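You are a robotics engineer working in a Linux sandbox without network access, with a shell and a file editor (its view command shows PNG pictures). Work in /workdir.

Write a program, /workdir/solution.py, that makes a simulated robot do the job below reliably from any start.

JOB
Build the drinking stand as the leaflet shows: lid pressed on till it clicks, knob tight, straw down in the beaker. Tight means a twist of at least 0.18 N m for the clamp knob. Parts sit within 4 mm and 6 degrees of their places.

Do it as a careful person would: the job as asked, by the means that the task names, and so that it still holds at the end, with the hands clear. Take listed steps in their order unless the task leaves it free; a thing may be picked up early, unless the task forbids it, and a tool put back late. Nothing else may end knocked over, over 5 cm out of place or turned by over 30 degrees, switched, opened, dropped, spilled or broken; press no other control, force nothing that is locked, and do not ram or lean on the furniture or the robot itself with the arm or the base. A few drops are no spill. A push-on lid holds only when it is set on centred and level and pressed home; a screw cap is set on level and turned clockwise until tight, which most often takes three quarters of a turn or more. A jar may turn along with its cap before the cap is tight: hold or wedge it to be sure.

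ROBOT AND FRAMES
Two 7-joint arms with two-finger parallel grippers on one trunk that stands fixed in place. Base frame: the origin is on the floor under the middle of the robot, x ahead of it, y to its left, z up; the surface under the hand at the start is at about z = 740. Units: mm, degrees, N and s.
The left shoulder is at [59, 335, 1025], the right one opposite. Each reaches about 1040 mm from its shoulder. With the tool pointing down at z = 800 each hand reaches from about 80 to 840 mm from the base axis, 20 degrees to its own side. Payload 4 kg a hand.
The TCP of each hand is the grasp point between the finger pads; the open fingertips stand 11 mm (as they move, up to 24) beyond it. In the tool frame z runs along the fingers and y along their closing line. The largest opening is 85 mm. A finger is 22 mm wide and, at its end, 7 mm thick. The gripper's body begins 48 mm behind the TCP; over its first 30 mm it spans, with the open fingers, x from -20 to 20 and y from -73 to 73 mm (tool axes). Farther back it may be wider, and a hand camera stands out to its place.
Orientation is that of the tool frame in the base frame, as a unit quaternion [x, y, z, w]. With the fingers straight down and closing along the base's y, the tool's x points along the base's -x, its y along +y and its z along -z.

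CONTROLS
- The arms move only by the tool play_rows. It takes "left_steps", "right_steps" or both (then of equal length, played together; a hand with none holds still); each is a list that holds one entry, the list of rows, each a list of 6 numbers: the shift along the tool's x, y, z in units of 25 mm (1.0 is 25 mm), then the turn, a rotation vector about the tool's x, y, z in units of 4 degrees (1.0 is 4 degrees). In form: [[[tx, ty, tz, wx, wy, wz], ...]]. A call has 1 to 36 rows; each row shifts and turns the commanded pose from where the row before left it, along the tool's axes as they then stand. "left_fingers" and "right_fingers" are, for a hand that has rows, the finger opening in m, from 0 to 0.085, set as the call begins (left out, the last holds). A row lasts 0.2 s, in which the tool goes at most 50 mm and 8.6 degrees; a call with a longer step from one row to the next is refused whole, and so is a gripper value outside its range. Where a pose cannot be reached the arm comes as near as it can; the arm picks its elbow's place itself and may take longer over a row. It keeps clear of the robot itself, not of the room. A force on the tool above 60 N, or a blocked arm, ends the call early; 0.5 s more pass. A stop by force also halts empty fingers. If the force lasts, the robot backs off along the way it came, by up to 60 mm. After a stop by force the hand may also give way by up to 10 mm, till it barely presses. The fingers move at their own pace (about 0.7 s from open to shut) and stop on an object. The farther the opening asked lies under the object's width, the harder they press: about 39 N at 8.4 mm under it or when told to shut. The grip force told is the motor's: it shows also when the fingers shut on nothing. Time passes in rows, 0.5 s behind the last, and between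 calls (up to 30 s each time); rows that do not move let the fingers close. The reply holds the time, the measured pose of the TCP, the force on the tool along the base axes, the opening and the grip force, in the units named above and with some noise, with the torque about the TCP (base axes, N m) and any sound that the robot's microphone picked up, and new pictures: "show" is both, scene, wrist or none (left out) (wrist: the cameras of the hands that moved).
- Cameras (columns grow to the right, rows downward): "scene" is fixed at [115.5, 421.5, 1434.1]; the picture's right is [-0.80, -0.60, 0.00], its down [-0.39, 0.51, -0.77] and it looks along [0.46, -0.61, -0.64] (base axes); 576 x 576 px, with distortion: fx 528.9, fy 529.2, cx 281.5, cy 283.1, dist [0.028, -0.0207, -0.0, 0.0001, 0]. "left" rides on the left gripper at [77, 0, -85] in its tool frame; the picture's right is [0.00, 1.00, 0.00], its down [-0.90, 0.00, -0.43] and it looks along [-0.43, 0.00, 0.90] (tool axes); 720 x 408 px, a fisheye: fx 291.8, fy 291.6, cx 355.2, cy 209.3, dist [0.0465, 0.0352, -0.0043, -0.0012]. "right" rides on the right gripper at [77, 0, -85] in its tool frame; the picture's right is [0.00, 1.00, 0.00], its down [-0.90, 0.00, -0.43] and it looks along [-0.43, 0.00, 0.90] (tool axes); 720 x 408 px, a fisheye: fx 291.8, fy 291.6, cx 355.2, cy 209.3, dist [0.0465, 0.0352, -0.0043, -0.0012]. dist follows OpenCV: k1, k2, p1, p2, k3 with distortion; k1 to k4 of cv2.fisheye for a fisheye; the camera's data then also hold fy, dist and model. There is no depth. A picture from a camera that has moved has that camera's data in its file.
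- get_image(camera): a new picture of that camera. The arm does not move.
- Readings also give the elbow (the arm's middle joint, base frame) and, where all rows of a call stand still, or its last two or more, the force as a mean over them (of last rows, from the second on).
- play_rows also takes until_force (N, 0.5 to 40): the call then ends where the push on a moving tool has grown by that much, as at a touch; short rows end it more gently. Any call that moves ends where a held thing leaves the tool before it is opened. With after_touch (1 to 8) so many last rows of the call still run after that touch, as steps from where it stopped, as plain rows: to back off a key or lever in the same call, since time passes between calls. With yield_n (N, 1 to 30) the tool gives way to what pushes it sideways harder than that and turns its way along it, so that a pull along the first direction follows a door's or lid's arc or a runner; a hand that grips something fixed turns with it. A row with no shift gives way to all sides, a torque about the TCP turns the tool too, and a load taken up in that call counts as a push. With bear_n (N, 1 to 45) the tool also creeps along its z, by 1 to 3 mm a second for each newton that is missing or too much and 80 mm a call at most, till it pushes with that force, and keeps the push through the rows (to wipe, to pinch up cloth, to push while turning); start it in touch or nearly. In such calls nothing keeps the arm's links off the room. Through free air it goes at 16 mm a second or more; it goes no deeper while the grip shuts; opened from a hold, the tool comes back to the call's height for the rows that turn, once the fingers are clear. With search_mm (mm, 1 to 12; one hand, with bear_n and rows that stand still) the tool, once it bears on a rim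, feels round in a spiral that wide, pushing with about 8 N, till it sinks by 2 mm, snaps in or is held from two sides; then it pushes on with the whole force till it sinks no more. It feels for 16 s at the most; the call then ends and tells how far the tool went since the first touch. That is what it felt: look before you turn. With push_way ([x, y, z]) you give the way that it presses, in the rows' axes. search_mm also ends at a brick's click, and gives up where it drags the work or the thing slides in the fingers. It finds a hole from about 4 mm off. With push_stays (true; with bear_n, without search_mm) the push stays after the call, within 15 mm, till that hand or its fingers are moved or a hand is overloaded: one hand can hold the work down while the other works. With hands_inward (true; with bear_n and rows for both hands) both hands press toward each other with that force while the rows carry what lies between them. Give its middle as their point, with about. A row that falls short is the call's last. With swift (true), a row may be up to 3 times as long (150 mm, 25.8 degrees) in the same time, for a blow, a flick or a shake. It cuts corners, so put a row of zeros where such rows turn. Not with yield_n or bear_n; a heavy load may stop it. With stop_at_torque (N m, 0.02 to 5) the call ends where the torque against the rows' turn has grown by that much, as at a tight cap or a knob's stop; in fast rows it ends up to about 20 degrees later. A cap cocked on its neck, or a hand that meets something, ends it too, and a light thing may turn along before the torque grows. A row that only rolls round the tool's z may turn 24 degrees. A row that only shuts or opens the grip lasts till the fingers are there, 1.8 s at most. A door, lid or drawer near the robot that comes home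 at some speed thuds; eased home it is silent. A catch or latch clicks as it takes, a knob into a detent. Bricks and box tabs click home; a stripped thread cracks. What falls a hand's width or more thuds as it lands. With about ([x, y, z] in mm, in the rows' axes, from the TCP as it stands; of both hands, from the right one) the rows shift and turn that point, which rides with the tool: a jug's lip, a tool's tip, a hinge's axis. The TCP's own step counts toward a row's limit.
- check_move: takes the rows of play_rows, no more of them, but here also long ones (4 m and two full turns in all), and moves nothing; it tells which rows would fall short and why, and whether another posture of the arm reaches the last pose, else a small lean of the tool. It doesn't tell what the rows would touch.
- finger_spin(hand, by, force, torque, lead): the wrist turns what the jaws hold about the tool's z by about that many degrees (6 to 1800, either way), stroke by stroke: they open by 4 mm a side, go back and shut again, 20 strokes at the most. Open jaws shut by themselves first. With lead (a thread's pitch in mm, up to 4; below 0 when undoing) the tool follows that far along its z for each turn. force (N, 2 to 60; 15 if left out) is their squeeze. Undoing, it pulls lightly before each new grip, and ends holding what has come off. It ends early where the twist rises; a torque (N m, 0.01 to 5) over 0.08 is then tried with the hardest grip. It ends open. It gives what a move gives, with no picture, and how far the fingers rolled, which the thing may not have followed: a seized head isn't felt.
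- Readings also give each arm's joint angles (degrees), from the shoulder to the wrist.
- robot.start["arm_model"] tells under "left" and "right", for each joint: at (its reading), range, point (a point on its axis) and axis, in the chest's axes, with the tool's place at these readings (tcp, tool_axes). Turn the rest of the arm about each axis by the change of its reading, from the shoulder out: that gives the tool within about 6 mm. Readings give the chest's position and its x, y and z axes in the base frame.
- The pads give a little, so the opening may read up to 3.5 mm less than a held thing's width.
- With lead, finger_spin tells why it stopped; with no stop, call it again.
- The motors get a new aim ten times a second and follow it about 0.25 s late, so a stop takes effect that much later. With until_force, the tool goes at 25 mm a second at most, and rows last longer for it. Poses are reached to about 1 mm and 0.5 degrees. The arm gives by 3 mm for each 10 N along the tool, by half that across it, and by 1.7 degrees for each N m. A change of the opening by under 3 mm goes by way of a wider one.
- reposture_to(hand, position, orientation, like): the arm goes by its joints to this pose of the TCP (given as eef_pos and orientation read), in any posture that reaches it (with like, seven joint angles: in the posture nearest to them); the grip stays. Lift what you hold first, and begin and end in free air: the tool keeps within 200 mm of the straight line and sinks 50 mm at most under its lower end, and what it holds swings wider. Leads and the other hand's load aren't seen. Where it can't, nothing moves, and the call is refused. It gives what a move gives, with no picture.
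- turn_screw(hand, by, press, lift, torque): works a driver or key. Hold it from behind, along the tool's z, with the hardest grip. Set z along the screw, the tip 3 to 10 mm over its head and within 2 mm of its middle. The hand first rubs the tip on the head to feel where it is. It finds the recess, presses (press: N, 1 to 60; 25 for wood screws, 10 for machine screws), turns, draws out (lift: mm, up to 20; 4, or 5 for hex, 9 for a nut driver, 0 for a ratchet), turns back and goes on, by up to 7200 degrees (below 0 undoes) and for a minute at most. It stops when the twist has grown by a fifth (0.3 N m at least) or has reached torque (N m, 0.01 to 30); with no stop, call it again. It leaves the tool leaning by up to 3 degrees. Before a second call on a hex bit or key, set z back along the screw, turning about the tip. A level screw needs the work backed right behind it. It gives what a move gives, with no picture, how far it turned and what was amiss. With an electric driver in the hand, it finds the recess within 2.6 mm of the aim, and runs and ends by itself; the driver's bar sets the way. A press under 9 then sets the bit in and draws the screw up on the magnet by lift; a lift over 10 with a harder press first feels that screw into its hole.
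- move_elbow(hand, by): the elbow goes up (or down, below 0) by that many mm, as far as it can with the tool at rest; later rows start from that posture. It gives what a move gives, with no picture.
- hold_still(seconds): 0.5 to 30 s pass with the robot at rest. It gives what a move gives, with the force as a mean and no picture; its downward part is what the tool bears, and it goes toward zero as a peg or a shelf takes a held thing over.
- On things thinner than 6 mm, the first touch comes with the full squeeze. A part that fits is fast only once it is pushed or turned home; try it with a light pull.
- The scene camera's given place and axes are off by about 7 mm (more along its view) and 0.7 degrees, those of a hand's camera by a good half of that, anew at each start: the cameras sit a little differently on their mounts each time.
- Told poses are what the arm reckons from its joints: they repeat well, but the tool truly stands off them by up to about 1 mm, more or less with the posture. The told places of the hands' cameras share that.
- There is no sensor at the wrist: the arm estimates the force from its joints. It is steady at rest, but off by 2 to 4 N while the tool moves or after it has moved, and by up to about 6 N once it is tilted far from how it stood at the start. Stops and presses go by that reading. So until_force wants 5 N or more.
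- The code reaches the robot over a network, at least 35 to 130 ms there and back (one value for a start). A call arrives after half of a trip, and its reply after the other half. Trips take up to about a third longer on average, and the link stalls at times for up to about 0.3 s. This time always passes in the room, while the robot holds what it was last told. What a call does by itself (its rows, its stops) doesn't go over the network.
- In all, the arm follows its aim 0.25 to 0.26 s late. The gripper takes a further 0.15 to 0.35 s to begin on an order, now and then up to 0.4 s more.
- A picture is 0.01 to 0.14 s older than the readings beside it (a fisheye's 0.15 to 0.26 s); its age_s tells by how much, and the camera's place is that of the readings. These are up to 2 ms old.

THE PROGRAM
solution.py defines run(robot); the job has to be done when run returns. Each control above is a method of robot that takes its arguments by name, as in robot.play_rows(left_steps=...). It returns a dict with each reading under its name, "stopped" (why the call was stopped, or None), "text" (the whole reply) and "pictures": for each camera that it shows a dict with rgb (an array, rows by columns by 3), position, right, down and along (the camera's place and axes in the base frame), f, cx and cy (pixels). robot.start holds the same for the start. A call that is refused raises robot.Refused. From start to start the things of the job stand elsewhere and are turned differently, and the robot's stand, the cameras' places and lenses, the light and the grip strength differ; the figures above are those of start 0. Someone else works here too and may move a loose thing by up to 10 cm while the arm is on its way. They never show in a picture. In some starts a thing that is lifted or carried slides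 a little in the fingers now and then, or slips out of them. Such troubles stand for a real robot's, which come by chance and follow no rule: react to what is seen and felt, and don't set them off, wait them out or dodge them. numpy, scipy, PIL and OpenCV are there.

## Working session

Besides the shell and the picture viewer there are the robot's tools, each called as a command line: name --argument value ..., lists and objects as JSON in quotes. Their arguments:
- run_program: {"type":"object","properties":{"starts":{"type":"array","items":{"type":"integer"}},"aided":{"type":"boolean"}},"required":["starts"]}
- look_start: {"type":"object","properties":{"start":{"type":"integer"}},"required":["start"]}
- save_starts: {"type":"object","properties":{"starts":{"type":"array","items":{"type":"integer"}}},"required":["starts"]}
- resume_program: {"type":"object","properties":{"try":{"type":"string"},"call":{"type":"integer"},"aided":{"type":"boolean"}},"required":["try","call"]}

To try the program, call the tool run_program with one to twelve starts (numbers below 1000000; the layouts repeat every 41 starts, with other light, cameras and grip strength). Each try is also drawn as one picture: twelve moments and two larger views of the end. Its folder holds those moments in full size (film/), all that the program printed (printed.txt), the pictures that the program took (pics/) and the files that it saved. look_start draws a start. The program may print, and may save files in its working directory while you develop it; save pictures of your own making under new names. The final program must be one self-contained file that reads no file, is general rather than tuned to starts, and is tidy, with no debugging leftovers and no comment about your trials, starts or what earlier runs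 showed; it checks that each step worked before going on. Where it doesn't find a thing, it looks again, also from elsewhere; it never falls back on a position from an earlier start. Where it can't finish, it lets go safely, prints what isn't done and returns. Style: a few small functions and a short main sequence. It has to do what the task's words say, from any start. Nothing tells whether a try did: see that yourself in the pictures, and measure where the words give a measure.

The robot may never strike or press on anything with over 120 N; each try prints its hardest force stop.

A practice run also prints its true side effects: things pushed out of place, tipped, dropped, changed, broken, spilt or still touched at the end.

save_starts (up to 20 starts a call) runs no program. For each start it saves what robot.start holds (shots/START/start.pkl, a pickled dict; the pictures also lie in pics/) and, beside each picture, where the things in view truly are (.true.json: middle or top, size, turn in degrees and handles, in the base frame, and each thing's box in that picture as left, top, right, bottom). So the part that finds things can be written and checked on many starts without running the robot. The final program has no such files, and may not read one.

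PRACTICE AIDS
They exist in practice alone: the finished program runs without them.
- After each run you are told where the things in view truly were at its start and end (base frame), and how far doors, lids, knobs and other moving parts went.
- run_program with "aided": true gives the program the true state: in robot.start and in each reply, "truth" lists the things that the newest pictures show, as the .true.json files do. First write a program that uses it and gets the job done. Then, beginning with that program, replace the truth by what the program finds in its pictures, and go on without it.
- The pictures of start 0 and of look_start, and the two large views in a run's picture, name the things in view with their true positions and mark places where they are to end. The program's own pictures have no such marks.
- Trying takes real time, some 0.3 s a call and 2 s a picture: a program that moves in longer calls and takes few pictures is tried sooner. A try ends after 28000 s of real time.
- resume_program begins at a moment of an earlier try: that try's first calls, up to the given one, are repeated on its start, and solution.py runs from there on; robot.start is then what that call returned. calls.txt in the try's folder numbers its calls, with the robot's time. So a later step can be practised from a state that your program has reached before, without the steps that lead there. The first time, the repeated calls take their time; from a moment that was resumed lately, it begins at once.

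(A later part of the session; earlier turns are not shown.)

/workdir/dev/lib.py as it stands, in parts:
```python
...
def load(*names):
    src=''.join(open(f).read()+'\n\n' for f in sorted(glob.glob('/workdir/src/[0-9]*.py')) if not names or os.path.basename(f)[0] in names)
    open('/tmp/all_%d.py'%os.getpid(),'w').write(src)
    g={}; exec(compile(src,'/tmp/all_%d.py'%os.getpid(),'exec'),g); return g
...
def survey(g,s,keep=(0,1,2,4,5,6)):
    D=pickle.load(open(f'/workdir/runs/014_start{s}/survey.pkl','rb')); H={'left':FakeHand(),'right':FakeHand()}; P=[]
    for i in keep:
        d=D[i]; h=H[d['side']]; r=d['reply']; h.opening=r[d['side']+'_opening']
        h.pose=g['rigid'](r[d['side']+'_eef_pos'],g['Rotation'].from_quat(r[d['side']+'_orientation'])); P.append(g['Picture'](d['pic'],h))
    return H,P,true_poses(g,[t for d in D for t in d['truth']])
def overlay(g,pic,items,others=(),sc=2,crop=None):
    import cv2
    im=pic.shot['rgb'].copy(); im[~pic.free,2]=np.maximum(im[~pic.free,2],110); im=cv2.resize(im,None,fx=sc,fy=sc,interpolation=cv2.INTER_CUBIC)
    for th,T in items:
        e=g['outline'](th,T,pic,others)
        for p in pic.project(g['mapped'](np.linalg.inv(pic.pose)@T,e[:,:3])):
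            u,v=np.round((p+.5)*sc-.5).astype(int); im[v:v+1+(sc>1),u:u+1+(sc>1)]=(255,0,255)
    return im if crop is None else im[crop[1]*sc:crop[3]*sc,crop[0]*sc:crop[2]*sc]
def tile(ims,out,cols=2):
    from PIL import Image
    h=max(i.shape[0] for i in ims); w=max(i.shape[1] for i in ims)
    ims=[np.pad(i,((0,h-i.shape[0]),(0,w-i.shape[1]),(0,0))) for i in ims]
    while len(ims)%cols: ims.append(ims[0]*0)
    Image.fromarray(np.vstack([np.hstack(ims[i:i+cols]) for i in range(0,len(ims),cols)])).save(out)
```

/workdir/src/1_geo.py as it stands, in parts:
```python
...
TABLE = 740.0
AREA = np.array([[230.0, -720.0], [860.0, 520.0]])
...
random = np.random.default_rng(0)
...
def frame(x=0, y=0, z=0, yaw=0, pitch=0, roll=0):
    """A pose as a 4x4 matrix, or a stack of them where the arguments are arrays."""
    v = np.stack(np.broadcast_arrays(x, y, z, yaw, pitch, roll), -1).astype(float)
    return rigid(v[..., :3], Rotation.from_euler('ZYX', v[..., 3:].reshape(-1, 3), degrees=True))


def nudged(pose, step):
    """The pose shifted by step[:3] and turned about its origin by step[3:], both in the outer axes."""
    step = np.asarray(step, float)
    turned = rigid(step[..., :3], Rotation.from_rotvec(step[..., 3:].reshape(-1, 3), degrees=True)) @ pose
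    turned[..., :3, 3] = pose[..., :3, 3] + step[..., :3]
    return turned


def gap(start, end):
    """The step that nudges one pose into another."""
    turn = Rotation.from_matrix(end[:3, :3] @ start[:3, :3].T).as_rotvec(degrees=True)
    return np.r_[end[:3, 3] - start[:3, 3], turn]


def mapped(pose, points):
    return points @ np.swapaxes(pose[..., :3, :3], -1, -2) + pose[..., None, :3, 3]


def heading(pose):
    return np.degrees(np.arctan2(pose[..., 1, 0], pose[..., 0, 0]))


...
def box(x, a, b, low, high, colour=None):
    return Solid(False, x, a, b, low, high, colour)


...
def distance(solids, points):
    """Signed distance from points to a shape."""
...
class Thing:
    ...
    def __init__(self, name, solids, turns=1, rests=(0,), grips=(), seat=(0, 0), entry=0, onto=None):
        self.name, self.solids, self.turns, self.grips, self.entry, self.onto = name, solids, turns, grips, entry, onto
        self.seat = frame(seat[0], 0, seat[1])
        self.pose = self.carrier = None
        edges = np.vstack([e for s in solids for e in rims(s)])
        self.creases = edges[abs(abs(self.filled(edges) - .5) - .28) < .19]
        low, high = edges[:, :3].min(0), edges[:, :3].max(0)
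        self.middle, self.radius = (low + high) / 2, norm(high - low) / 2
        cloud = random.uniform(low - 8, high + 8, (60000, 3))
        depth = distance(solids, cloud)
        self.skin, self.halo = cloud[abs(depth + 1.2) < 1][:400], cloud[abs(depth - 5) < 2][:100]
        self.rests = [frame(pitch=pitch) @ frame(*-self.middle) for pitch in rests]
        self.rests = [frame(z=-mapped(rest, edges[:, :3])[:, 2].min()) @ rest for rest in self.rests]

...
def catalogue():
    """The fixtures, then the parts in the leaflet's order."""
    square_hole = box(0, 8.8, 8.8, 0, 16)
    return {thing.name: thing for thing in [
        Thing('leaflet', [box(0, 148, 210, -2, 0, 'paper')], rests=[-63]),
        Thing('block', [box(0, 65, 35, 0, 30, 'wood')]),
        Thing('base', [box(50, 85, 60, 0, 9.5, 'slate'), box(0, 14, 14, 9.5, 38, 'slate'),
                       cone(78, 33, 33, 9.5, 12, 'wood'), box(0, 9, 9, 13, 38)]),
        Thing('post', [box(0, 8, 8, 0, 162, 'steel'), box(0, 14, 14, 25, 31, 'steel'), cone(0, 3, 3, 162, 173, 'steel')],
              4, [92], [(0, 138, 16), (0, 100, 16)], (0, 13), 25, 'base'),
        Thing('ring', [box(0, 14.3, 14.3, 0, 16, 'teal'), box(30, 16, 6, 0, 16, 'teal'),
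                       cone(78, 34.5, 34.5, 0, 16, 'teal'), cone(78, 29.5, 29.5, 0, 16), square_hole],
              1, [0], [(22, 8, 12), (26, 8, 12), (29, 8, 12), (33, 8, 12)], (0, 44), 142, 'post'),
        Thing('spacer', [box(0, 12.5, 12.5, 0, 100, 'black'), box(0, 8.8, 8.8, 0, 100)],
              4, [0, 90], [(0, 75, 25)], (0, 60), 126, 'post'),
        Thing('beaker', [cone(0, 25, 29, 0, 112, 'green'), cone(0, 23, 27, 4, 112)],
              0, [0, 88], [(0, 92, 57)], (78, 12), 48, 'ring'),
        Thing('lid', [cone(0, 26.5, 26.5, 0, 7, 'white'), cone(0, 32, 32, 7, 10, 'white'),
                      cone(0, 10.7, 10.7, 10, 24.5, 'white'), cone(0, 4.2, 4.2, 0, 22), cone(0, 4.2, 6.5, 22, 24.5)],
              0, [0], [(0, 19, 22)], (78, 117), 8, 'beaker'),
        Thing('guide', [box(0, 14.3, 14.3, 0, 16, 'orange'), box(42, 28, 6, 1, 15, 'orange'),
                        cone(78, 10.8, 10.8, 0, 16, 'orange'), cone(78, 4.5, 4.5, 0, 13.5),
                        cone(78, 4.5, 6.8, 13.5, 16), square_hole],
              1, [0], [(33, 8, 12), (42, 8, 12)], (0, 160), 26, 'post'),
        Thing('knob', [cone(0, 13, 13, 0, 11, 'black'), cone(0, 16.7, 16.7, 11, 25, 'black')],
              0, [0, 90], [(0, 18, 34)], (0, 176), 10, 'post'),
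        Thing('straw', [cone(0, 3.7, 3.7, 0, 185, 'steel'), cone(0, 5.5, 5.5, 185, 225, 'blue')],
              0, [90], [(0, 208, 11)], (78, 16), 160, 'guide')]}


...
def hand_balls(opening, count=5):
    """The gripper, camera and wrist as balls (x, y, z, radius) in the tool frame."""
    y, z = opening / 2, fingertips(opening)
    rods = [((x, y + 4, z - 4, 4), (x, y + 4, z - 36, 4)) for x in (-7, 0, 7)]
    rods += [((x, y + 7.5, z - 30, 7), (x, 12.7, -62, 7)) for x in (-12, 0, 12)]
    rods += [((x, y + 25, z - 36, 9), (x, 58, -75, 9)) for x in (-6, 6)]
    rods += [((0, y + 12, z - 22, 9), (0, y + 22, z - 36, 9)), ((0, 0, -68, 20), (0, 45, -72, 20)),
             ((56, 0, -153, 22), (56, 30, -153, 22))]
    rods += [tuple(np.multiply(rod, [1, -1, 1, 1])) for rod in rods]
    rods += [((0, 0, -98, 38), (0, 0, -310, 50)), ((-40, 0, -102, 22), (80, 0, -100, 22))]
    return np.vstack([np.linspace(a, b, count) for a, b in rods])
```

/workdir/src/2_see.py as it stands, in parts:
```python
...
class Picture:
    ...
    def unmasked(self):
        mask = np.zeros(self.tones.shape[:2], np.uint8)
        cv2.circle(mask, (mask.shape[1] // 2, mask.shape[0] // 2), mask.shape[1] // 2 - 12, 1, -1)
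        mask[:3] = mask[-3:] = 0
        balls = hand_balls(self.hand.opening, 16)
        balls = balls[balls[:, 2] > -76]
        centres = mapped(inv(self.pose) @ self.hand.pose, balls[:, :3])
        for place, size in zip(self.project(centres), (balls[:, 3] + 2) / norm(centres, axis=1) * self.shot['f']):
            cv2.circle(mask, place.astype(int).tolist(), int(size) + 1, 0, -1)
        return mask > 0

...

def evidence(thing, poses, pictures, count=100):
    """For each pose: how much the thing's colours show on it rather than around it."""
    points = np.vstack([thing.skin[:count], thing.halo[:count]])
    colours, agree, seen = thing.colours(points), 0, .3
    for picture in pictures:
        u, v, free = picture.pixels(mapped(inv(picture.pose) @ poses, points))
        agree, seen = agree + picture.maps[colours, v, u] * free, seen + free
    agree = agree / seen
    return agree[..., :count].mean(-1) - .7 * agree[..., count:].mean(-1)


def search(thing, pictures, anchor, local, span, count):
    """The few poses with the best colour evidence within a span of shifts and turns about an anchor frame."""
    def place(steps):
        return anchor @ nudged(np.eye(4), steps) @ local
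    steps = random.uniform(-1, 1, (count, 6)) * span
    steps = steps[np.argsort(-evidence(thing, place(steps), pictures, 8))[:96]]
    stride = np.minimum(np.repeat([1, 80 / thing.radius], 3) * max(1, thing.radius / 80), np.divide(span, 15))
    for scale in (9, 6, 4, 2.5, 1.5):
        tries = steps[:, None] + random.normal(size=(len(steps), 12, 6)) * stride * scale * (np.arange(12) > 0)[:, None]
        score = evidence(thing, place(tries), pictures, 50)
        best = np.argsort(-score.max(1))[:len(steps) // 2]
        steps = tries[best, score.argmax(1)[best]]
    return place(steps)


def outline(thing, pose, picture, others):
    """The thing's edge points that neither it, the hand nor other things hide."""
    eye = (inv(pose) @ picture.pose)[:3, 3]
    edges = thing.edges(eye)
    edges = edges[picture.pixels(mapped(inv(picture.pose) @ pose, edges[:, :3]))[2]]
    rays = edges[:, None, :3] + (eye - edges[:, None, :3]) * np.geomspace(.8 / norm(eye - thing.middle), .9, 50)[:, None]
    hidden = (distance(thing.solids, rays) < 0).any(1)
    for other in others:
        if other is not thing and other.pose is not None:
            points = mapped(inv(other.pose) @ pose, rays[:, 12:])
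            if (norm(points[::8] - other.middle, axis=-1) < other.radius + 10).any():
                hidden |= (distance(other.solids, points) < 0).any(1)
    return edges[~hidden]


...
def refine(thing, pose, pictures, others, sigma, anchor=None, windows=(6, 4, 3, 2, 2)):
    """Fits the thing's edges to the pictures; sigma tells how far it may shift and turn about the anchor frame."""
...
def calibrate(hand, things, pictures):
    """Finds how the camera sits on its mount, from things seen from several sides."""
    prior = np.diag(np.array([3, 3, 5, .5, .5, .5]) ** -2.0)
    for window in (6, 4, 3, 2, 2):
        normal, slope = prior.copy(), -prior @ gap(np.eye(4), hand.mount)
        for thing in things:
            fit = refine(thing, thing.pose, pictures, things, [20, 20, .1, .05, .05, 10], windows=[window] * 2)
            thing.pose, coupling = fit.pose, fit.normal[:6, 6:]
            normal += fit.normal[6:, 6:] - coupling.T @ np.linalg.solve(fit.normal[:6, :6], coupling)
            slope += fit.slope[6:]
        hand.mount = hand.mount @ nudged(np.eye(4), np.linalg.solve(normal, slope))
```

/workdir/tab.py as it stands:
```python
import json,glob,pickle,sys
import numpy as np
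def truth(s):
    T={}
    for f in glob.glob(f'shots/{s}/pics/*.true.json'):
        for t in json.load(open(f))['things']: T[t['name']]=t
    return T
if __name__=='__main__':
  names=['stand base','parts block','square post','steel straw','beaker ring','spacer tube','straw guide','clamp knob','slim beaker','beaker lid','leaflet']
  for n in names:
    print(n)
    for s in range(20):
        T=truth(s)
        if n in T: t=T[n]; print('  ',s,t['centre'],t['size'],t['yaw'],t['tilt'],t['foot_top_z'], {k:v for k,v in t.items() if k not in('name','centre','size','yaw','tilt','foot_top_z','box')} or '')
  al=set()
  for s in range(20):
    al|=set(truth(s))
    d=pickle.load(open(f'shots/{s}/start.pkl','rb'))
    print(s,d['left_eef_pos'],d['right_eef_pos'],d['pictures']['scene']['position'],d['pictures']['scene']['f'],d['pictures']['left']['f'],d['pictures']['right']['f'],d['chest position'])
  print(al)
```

```bash
cd /workdir && python3 - <<'E'
s=open('src/1_geo.py').read()
old=s[s.index("        cloud = random.uniform"):s.index("        self.rests = [frame(pitch")]
s=s.replace(old,"""        cloud = random.uniform(np.maximum(low, [-999, -999, 3]), high, (40000, 3))
        self.skin = cloud[abs(distance(solids, cloud) + 1.2) < 1][:400]
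        spread = 4 + self.radius / 30
        cloud = random.choice(self.creases[:, :3], 9000) + random.uniform(-spread, spread, (9000, 3)) * 1.3
        self.halo = cloud[distance(solids, cloud) > spread * 1.1][:200]
""")
s=s.replace("box(0, 148, 210, -2, 0, 'paper')","box(0, 148, 210, 3, 6, 'paper')")
open('src/1_geo.py','w').write(s)
s=open('src/2_see.py').read()
old=s[s.index("def search("):s.index("def outline(")]
s=s.replace(old,'''def overlap(thing, poses, others):
    """For each pose: the share of the thing that would lie inside other things."""
    inside = np.zeros((*poses.shape[:-2], 30), bool)
    for other in others:
        if other is not thing and other.pose is not None:
            inside |= distance(other.solids, mapped(inv(other.pose) @ poses, thing.skin[:30])) < 3
    return inside.mean(-1)


def search(thing, pictures, others, anchor, local, span, count):
    """The few different poses with the best colour evidence, within a span of shifts and turns about an anchor."""
    def place(steps):
        return anchor @ nudged(np.eye(4), steps) @ local

    def merit(steps):
        return evidence(thing, place(steps), pictures, 70) - overlap(thing, place(steps), others)
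    steps = random.uniform(-1, 1, (count, 6)) * span
    steps = steps[np.argsort(-evidence(thing, place(steps), pictures, 10))[:count // 15]]
    steps = steps[np.argsort(-merit(steps))[:64]]
    stride = np.minimum(np.repeat([1, 80 / thing.radius], 3) * max(1, thing.radius / 60), np.divide(span, 15))
    for scale in (9, 7, 5, 3, 2, 1.5):
        tries = steps[:, None] + random.normal(size=(len(steps), 12, 6)) * stride * scale * (np.arange(12) > 0)[:, None]
        score = merit(tries)
        best = np.argsort(-score.max(1))[:len(steps) * 3 // 4]
        steps = tries[best, score.argmax(1)[best]]
    poses = place(steps)
    marks = mapped(poses, thing.middle + np.diag([thing.turns == 1, 0, 1]) * thing.radius).reshape(len(poses), -1)
    return [pose for i, pose in enumerate(poses) if (norm(marks[:i] - marks[i], axis=1) > thing.radius / 4).all()][:3]


''')
s=s.replace("def evidence(thing, poses, pictures, count=100)","def evidence(thing, poses, pictures, count=200)")
open('src/2_see.py','w').write(s)
E
cat > /tmp/a.py <<'E'
import sys; sys.path.insert(0,'dev')
from lib import *
g=load('1','2'); globals().update(g)
def find(th,P,C):
    F=[]
    for rest in th.rests:
        for p in search(th,P,C.values(),frame(*AREA.mean(0),TABLE),rest,[*np.diff(AREA,axis=0)[0]/2,0,0,0,180],20000):
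            F.append(refine(th,p,P,C.values(),[10,10,1,1,1,10]))
    F.sort(key=lambda f:-f.score); th.pose=F[0].pose; return F
for s in map(int,sys.argv[1:]):
    t=time.time(); C=catalogue(); H,P,TP=survey(g,s); o=f'{s}'
    first=('base','ring','guide','lid','beaker','spacer')
    for n in first: find(C[n],P,C)
    for side,h in H.items():
        calibrate(h,[C[n] for n in first],[p for p in P if p.hand is h]); o+=f' {side} {gap(np.eye(4),h.mount)}'
    for n,th in C.items():
        if n in('post','straw'): continue
        F=find(th,P,C); f=F[0]
        e=mapped(f.pose,th.middle)-mapped(TP[n],th.middle) if n in TP else np.full((1,3),np.nan)
        m=90 if th.turns==4 else 180 if n=='block' else 360
        o+=f'\n  {n} {f.score:.2f} sup {f.support:.2f} err {e[0].round(1)} yaw {th.turns and (heading(f.pose)-heading(TP.get(n,f.pose))+m/2)%m-m/2:.1f} {[round(float(x.score),2) for x in F[1:3]]}'
    print(o,round(time.time()-t))
tile([overlay(g,p,[(th,th.pose) for th in C.values() if th.pose is not None],C.values(),sc=1) for p in P],'/tmp/m.png')
E
python3 /tmp/a.py 0 3
```

```text
0 left [ 1.05 -0.87  0.79 -0.14 -0.2  -0.17] right [-0.37 -1.16 -2.2  -0.16 -0.03 -0.42]
  leaflet 0.51 sup 0.14 err [-18.2  30.8  -2.7] yaw -12.7 [0.51]
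  block 1.27 sup 0.75 err [ 0.4 -1.  -1.6] yaw 0.4 [1.27]
  base 1.20 sup 0.71 err [ 0.1  0.4 -0.8] yaw 0.3 [0.57]
  ring 1.35 sup 0.65 err [-0.7 -0.3 -0.9] yaw 0.5 [0.81, 0.77]
  spacer 1.26 sup 0.65 err [-0.4  0.4 -0.4] yaw -1.6 [0.7, 0.69]
  beaker 1.13 sup 0.60 err [-1.4  0.3  0.1] yaw 0.0 [0.54, 0.53]
  lid 1.20 sup 0.62 err [-0.5  0.1 -1. ] yaw 0.0 []
  guide 1.30 sup 0.68 err [ 0.8  0.4 -0.4] yaw 0.0 [0.86]
  knob 1.39 sup 0.69 err [-0.4 -1.2 -0.8] yaw 0.0 [1.12, 1.09] 17
3 left [ 0.39  2.68  3.85  0.31  0.07 -0.27] right [ 1.31  1.99 -1.74  0.05 -0.24  0.6 ]
  leaflet 0.64 sup 0.16 err [ 36.6 -64.1  -2.7] yaw 27.2 [0.64]
  block 0.90 sup 0.41 err [-3.1 -0.3 -1.3] yaw -2.9 [0.82, 0.56]
  base 0.84 sup 0.38 err [-0.7  1.4  0.3] yaw -0.1 [0.45, 0.43]
  ring 0.98 sup 0.47 err [-0.4  1.3  2.5] yaw -0.0 [0.6, 0.57]
  spacer 1.04 sup 0.44 err [-0.5  0.5  1.5] yaw -1.6 [0.63, 0.56]
  beaker 1.13 sup 0.55 err [-1.5  0.5  2.4] yaw 0.0 [0.59, 0.56]
  lid 1.11 sup 0.52 err [-0.5 -0.1  1.9] yaw 0.0 []
  guide 1.00 sup 0.46 err [-1.5  3.   3.3] yaw -0.2 []
  knob 0.84 sup 0.35 err [-5.4 -3.2  2. ] yaw 0.0 [0.78, 0.77] 16
```

View /tmp/m.png

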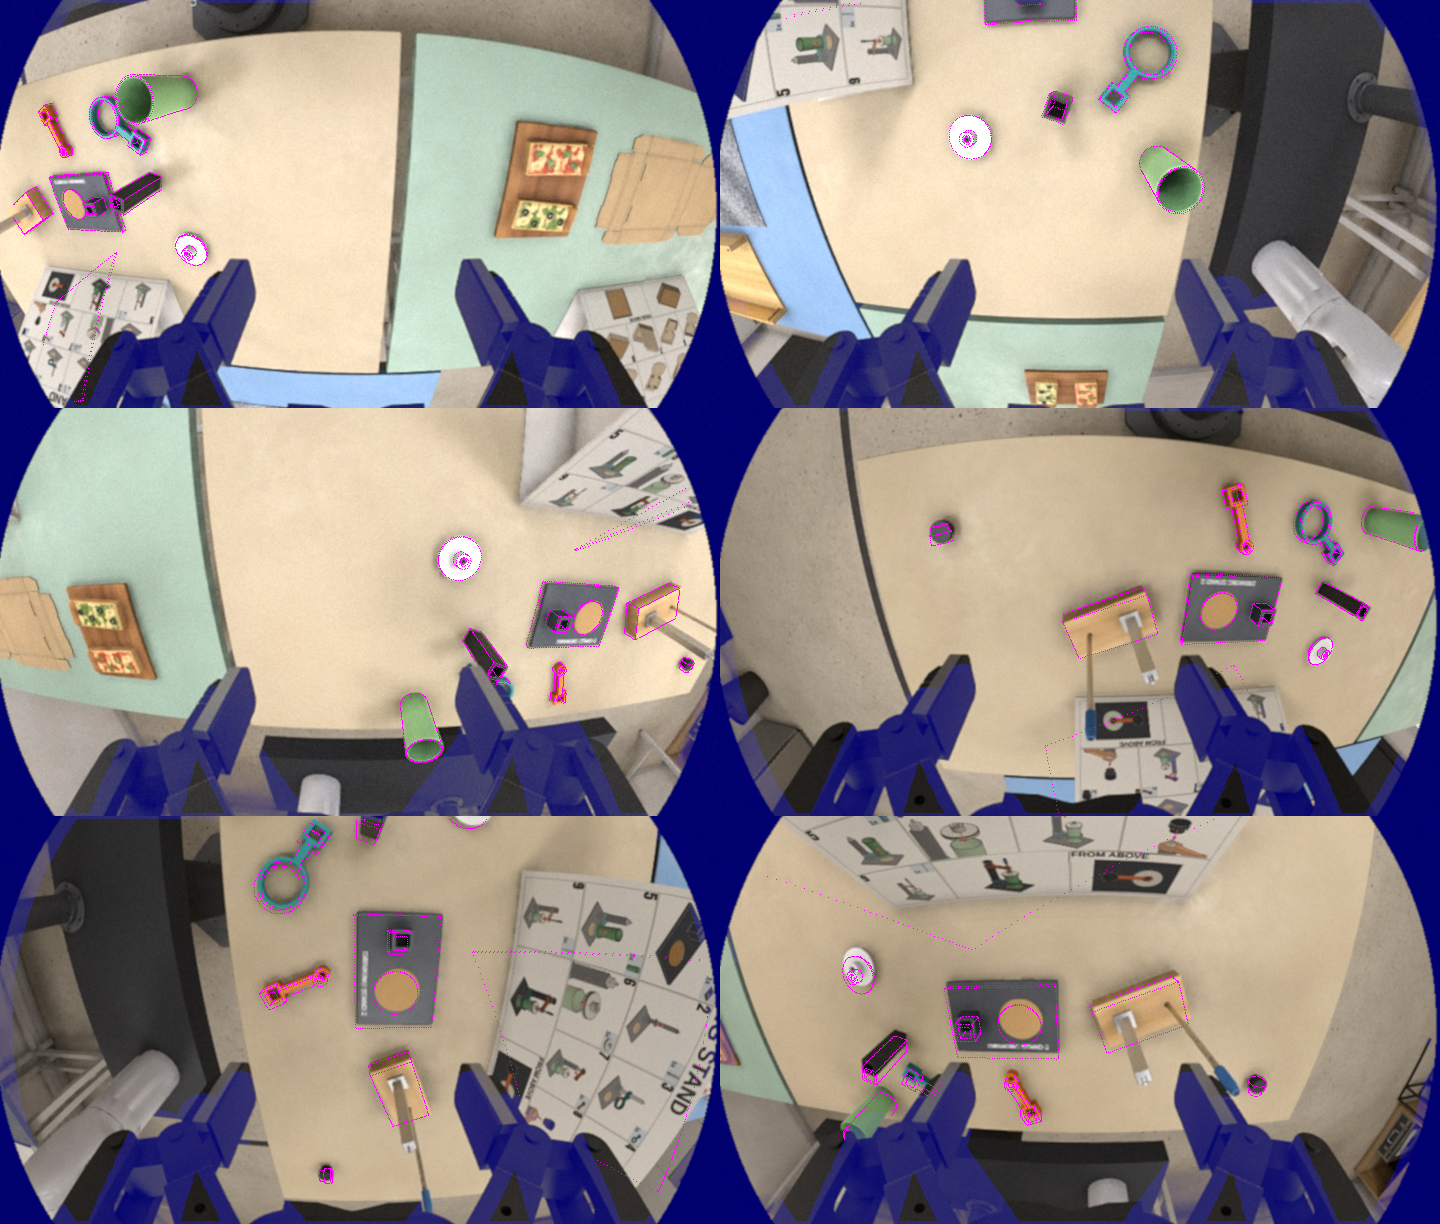

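```bash
cd /workdir && cat > /tmp/b.py <<'E'
import sys; sys.path.insert(0,'dev')
from lib import *
g=load('1','2'); globals().update(g)
pal=np.array([(0,255,255),(0,255,0),(255,120,0),(0,0,255),(150,90,0),(255,255,255),(255,150,200),(120,0,200),(255,0,0),(90,90,90)])
ims=[]
for s,i in ((3,4),(0,5)):
    C=catalogue(); H,P,TP=survey(g,s); th=C['leaflet']
    T=TP['leaflet']; print(T[:3,3],evidence(th,T,P))
    p=P[i]; m=p.maps.copy(); m[5]*=.9; m[9]*=.8; m[8]*=.95
    ims+=[overlay(g,p,[(th,T)],sc=1),(pal[m.argmax(0)]*m.max(0)[...,None]).astype(np.uint8)]
tile(ims,'/tmp/m.png')
E
python3 /tmp/b.py; python3 - <<'E'
import sys; sys.path.insert(0,'/workdir')
import os; os.chdir('/workdir')
from tab import truth
print(truth(3)['leaflet'],truth(0)['leaflet'])
E
```

```text
[ 754.   -191.51  873.  ] 0.44749480078395065
[832.   -18.51 873.  ] 0.38448490468114055Traceback (most recent call last):
  File "<stdin>", line 4, in <module>
KeyError: 'leaflet'
```

View /tmp/m.png

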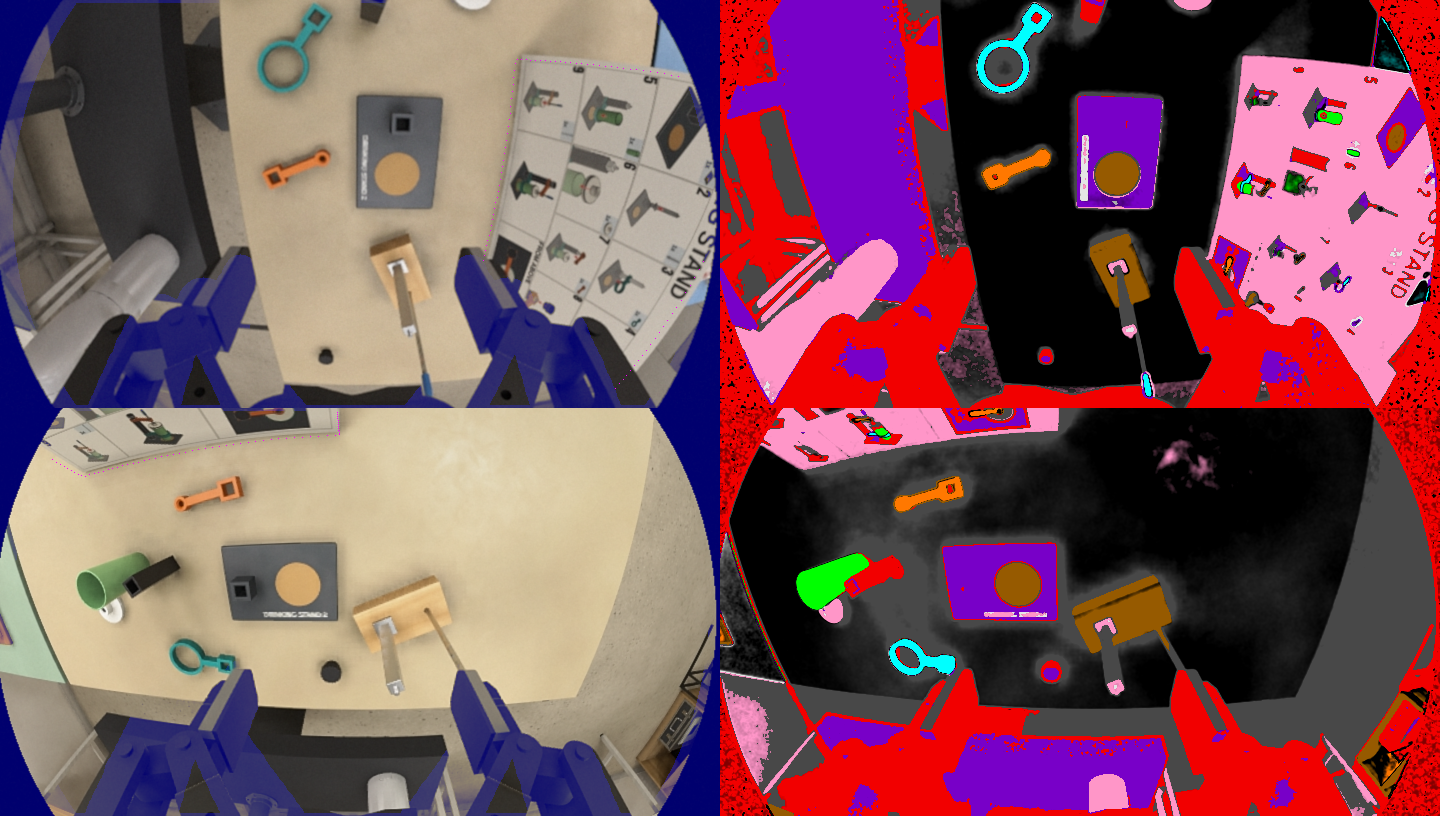

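```bash
cd /workdir && python3 - <<'E'
s=open('src/1_geo.py').read()
old=s[s.index("        cloud = random.uniform(np.max"):s.index("        self.rests = [frame(pitch")]
s=s.replace(old,"""        spread = 4 + self.radius / 30
        near = random.choice(self.creases[:, :3], 20000) + random.uniform(-1.3, 1.3, (20000, 3)) * spread
        skins = [cloud[(abs(distance(solids, cloud) + 1.3) < .9) & (cloud[:, 2] > 3)][:200]
                 for cloud in (near, random.uniform(low, high, (20000, 3)))]
        self.skin = random.permutation(np.vstack(skins))
        self.halo = near[distance(solids, near) > 1.1 * spread][:200]
""")
s=s.replace("""    rods += [((x, y + 25, z - 36, 9), (x, 58, -75, 9)) for x in (-6, 6)]
""","""    rods += [((x, y + 25, z - 36, 9), (x, 60, -72, 10)) for x in (-8, 8)]
    rods += [((x, y + 16, z - 36, 9), (x, 36, -68, 12)) for x in (-9, 9)]
""")
open('src/1_geo.py','w').write(s)
s=open('src/2_see.py').read()
s=s.replace("mask[:3] = mask[-3:] = 0","mask[:3] = mask[-25:] = 0")
s=s.replace("""    for window in (6, 4, 3, 2, 2):
        normal, slope""","""    for window in (14, 11, 8, 6, 4, 3, 2, 2):
        normal, slope""").replace("windows=[window] * 2)","windows=[window])")
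open('src/2_see.py','w').write(s)
s=open('/tmp/a.py').read()
s=s.replace("o+=f'\\n  {n} {f.score:.2f} sup {f.support:.2f} err {e[0].round(1)} yaw {th.turns and (heading(f.pose)-heading(TP.get(n,f.pose))+m/2)%m-m/2:.1f} {[round(float(x.score),2) for x in F[1:3]]}'",
"y=th.turns and (heading(f.pose)-heading(TP.get(n,f.pose))+m/2)%m-m/2; o+=f'{chr(10)*(n==\"leaflet\")} {n[:3]} {f.score:.1f}/{F[1].score if len(F)>1 else 0:.1f} e{norm(e):.1f}'+f' YAW{y:.0f}'*int(abs(y)>2.5)")
open('/tmp/a.py','w').write(s)
E
python3 /tmp/a.py 0 1 2 3 4 > /tmp/o1 & python3 /tmp/a.py 5 6 7 8 9 > /tmp/o2; wait; cat /tmp/o1 /tmp/o2
```

```text
0 left [ 1.11 -1.33  0.73 -0.19 -0.22 -0.2 ] right [-0.1  -1.12 -2.35 -0.15 -0.06 -0.41]
 lea 1.0/0.5 e10.5 blo 1.3/1.2 e2.0 bas 1.2/0.8 e0.9 rin 1.4/0.8 e1.0 spa 1.3/0.6 e1.2 bea 1.1/0.5 e1.3 lid 1.2/0.0 e0.9 gui 1.3/0.9 e1.2 kno 1.4/1.1 e1.3 19
1 left [-1.42 -1.48 -1.79  0.2   0.19  0.19] right [  1.94  -1.94 -10.02   0.    -0.05  -0.21]
 lea 0.5/0.4 e33.6 YAW172 blo 1.4/1.3 e1.4 bas 1.2/1.2 e1.9 rin 1.4/1.0 e1.1 spa 1.2/0.7 e0.4 bea 1.1/0.6 e2.4 lid 1.3/0.0 e1.0 gui 1.4/0.9 e2.3 kno 1.4/1.1 e1.7 19
2 left [ 0.66  2.6   0.26  0.24  0.01 -0.14] right [ -6.09 -12.22 -22.16   3.01  -0.93   0.38]
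 lea 0.6/0.6 e164.3 YAW-95 blo 0.5/0.5 e51.2 bas 0.6/0.5 e16.0 YAW15 rin 1.0/0.5 e1.3 spa 0.7/0.7 e468.7 YAW6 bea 1.1/0.6 e1.0 lid 1.1/0.0 e0.7 gui 0.7/0.5 e48.4 kno 0.7/0.7 e709.4 17
3 left [-0.09  2.96  2.6   0.38  0.18 -0.52] right [ 0.75  7.23  1.38 -0.05 -0.29 -0.34]
 lea 0.8/0.5 e9.4 blo 1.3/1.3 e1.7 bas 1.2/0.0 e0.9 rin 1.3/0.8 e0.7 spa 1.1/0.6 e1.4 bea 1.2/0.7 e2.7 lid 1.3/0.0 e1.4 gui 1.3/0.9 e0.4 kno 1.2/0.9 e3.3 17
4 left [10.5   1.49  1.07 -0.69 -0.9   1.29] right [  0.73 -11.68 -14.43   0.8   -0.89   1.89]
 lea 0.5/0.5 enan blo 1.0/0.0 e26.5 bas 0.7/0.0 e18.9 rin 0.9/0.7 e5.9 spa 0.9/0.9 e327.0 bea 0.8/0.7 e22.5 lid 0.9/0.0 e9.7 gui 0.9/0.7 e23.3 kno 0.9/0.8 e30.5 17
5 left [-2.85 -2.6   0.08 -0.15 -0.12 -0.17] right [3.55 1.19 2.02 0.05 0.11 0.03]
 lea 0.7/0.7 e11.1 blo 1.3/1.3 e1.0 bas 1.1/0.9 e0.6 rin 1.4/0.9 e1.8 spa 1.2/0.6 e0.5 YAW-4 bea 1.2/0.7 e0.1 lid 1.3/0.0 e1.0 gui 1.3/0.9 e1.9 kno 1.3/1.1 e1.4 19
6 left [-0.05 -3.6  -2.05 -0.22 -0.35 -0.32] right [-3.97 -0.38 -4.36 -0.29  0.73 -0.28]
 lea 1.0/0.7 e15.8 blo 1.1/0.0 e2.6 bas 1.0/0.7 e3.5 rin 1.2/0.7 e1.6 spa 1.1/0.5 e2.0 YAW-12 bea 1.0/0.6 e2.8 lid 1.2/0.0 e2.8 gui 1.3/0.9 e1.8 kno 1.2/1.1 e2.7 18
7 left [-2.51 -0.91  0.68 -0.2   0.31  0.01] right [ -6.08 -18.12  -9.89   3.48   0.75  -0.54]
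 lea 0.6/0.5 enan blo 0.5/0.5 e42.8 YAW-75 bas 0.7/0.5 e55.2 rin 0.8/0.6 e1.9 spa 0.6/0.6 e479.3 YAW-34 bea 0.9/0.5 e1.0 lid 0.6/0.5 e477.5 gui 0.5/0.5 e5.0 kno 0.6/0.6 e391.7 18
8 left [ 4.04  0.74  1.69  0.19  0.1  -0.22] right [-0.26  3.79  1.29  0.39 -0.11  0.3 ]
 lea 1.0/0.0 e13.4 blo 1.3/1.3 e3.3 bas 1.2/0.6 e2.3 rin 1.4/0.9 e2.0 spa 1.3/0.6 e1.7 YAW4 bea 1.2/0.6 e1.8 lid 1.3/0.0 e1.0 gui 1.4/0.9 e3.0 kno 1.3/1.1 e1.9 16
9 left [-0.86  2.18  2.74 -0.25  0.17  0.15] right [ 0.18 -1.44 -1.24  0.06  0.03  0.41]
 lea 0.6/0.5 e45.8 YAW-156 blo 1.2/0.0 e0.5 bas 1.1/0.0 e1.7 rin 1.2/1.0 e1.6 spa 0.9/0.8 e322.7 YAW-27 bea 1.2/0.6 e2.8 lid 1.3/0.0 e1.3 gui 1.4/1.0 e2.3 kno 0.8/0.7 e240.8 17
```

```bash
cd /workdir && sed -i 's/^tile(\[overlay(g,p,\(.*\),sc=1) for p in P\]/tile([overlay(g,p,\1,sc=1) for p in P]/' /tmp/a.py && python3 /tmp/a.py 9 >/dev/null && python3 - <<'E'
import pickle,numpy as np
from scipy.spatial.transform import Rotation as Rot
np.set_printoptions(suppress=True,precision=1)
for s in (2,4,7,9):
    D=pickle.load(open(f'/workdir/runs/014_start{s}/survey.pkl','rb'))
    print(s,[ (Rot.from_quat(d['reply'][d['side']+'_orientation']).inv().apply(d['pic']['position']-np.array(d['reply'][d['side']+'_eef_pos']))-[77,0,-85]).round(0).tolist() for d in D])
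E
```

```text
2 [[-0.0, -0.0, -0.0], [-0.0, 0.0, 0.0], [-0.0, -0.0, 0.0], [0.0, 0.0, 0.0], [-0.0, -1.0, 1.0], [-1.0, -1.0, 1.0], [-1.0, -0.0, 1.0], [1.0, -0.0, 1.0]]
4 [[-0.0, -0.0, 0.0], [-1.0, -0.0, 0.0], [-0.0, -0.0, 0.0], [-0.0, -0.0, -0.0], [-0.0, -1.0, 1.0], [-0.0, -1.0, 1.0], [-1.0, -0.0, 1.0], [1.0, 0.0, 1.0]]
7 [[0.0, 0.0, 0.0], [-0.0, 0.0, -0.0], [-0.0, -0.0, -0.0], [0.0, -0.0, 0.0], [-0.0, -1.0, 1.0], [-1.0, -0.0, 1.0], [-1.0, -0.0, 1.0], [0.0, -0.0, 1.0]]
9 [[-0.0, 0.0, 0.0], [-0.0, -0.0, -0.0], [-0.0, -0.0, -0.0], [-0.0, -0.0, -0.0], [0.0, 1.0, 1.0], [1.0, -1.0, 1.0], [-1.0, -1.0, 1.0], [-1.0, 1.0, 1.0]]
```

View /tmp/m.png

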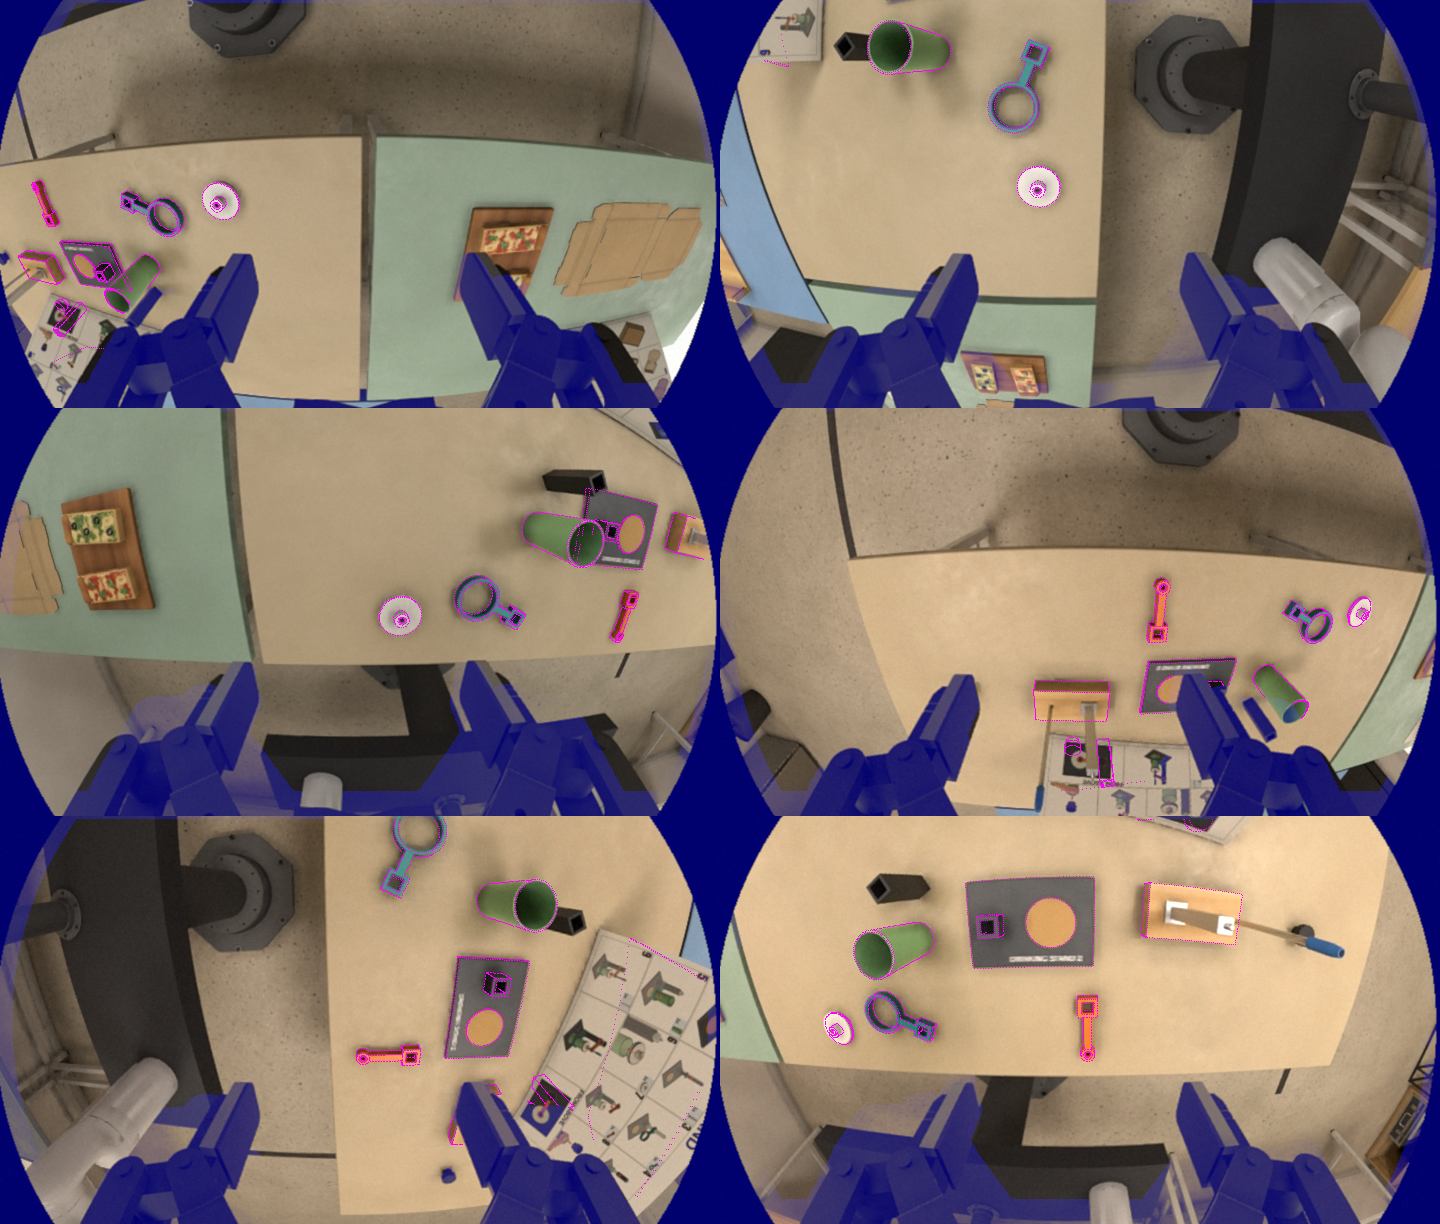

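```bash
cd /workdir && python3 - <<'E'
s=open('src/1_geo.py').read()
s=s.replace("        self.pose = self.carrier = None\n","        self.pose = self.carrier = None\n        self.bulk = [s._replace(low=-140) if s.colour == 'paper' else s for s in solids]\n")
s=s.replace("box(0, 148, 210, 3, 6, 'paper')","box(0, 148, 210, 3, 6, 'paper')")
open('src/1_geo.py','w').write(s)
s=open('src/2_see.py').read()
s=s.replace("inside |= distance(other.solids,","inside |= distance(other.bulk,")
open('src/2_see.py','w').write(s)
s=open('/tmp/a.py').read()
s=s.replace("for p in search(th,P,C.values(),frame(*AREA.mean(0),TABLE),rest,[*np.diff(AREA,axis=0)[0]/2,0,0,0,180],20000):",
"for p in search(th,P,C.values(),frame(850,0,TABLE),rest,[200,400,0,0,0,30],4000) if th.name=='leaflet' else search(th,P,C.values(),frame(*AREA.mean(0),TABLE),rest,[*np.diff(AREA,axis=0)[0]/2,0,0,0,180],20000):")
s=s.replace("first=('base','ring','guide','lid','beaker','spacer')","first=('base','ring','guide','lid','beaker','block')").replace("    for n in first: find","    for n in ('leaflet',)+first: find")
s=s.replace("tile([overlay(g,p,[(th,th.pose) for th in C.values() if th.pose is not None],C.values(),sc=1) for p in P],'/tmp/m.png')","tile([cv2.resize(overlay(g,p,[(th,th.pose) for th in C.values() if th.pose is not None],C.values(),sc=1),None,fx=.7,fy=.7,interpolation=cv2.INTER_AREA) for p in P],'/tmp/m%d.png'%s,3)")
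open('/tmp/a.py','w').write(s)
E
python3 /tmp/a.py 0 1 2 4 > /tmp/o1 & python3 /tmp/a.py 6 9 7 > /tmp/o2; wait; cat /tmp/o1 /tmp/o2
```

```text
0 left [ 0.97 -1.46  0.61 -0.22 -0.2  -0.19] right [ 0.33 -1.01 -2.11 -0.14 -0.1  -0.4 ]
 lea 0.5/0.5 e32.8 YAW-9 blo 1.3/1.2 e1.8 bas 1.2/0.0 e0.8 rin 1.4/0.9 e1.0 spa 1.3/0.6 e0.4 YAW-3 bea 1.1/0.5 e1.3 lid 1.2/0.0 e0.7 gui 1.3/0.9 e1.2 kno 1.4/1.1 e1.3 17
1 left [ 0.63 -0.09 -0.84  0.29 -0.05  0.4 ] right [  1.23  -1.27 -10.03   0.03   0.03  -0.33]
 lea 0.9/0.0 e11.0 blo 1.3/1.3 e0.9 bas 1.2/1.2 e1.6 rin 1.4/0.8 e1.0 spa 1.3/0.5 e1.0 bea 1.2/0.5 e2.3 lid 1.4/0.0 e2.1 gui 1.3/1.0 e1.0 kno 1.4/1.1 e1.2 20
2 left [ 0.6   2.41  0.17  0.22  0.03 -0.16] right [-14.55  -6.17  -0.04  -0.58   0.86  -2.72]
 lea 0.7/0.5 e198.3 YAW-91 blo 1.1/1.1 e3.9 bas 1.0/0.8 e17.0 YAW4 rin 1.1/0.5 e1.6 spa 0.9/0.6 e370.2 bea 1.2/0.6 e1.1 lid 1.1/0.0 e0.6 gui 0.9/0.7 e18.6 YAW4 kno 1.1/1.0 e19.6 18
4 left [ 0.71  3.78 -1.62 -0.09  0.16 -0.63] right [ -2.99 -12.61 -16.28   0.49  -0.5    1.25]
 lea 0.5/0.5 enan blo 1.0/0.9 e22.1 bas 0.5/0.5 e54.3 YAW94 rin 0.9/0.6 e3.4 spa 0.8/0.7 e18.1 YAW26 bea 0.8/0.6 e3.8 lid 0.9/0.0 e3.6 gui 0.8/0.6 e24.5 kno 0.6/0.6 e1003.7 18
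6 left [-2.27 -3.5  -0.7  -0.09 -0.14 -0.69] right [-2.9  -0.4  -3.09 -0.22  0.62 -0.09]
 lea 1.1/0.0 e14.3 blo 1.1/1.1 e5.7 bas 0.9/0.0 e2.6 rin 1.2/0.7 e3.7 spa 1.1/0.6 e1.2 YAW-11 bea 1.1/0.6 e4.6 lid 1.2/0.0 e2.2 gui 1.2/0.9 e2.4 kno 1.2/1.0 e3.6 16
9 left [-1.51  2.32  2.63 -0.24  0.22  0.08] right [ 0.32 -1.64 -1.23 -0.02  0.02  0.34]
 lea 0.5/0.5 e62.1 YAW40 blo 1.2/1.2 e0.6 bas 1.1/0.6 e1.9 rin 1.3/1.0 e1.8 spa 1.0/0.6 e2.1 bea 1.2/0.6 e2.7 lid 1.3/0.0 e1.8 gui 1.4/0.0 e2.5 kno 0.7/0.6 e232.6 19
7 left [-3.05 -1.16  1.16 -0.23  0.36 -0.1 ] right [ -2.77 -16.47 -20.41   4.3    0.27  -0.05]
 lea 0.6/0.4 enan blo 0.5/0.4 e56.8 YAW-64 bas 0.8/0.4 e3.2 rin 0.8/0.6 e1.9 spa 0.6/0.6 e483.7 YAW26 bea 0.8/0.5 e0.7 lid 0.5/0.5 e155.4 gui 0.6/0.5 e65.6 kno 0.5/0.5 e392.8 20
```

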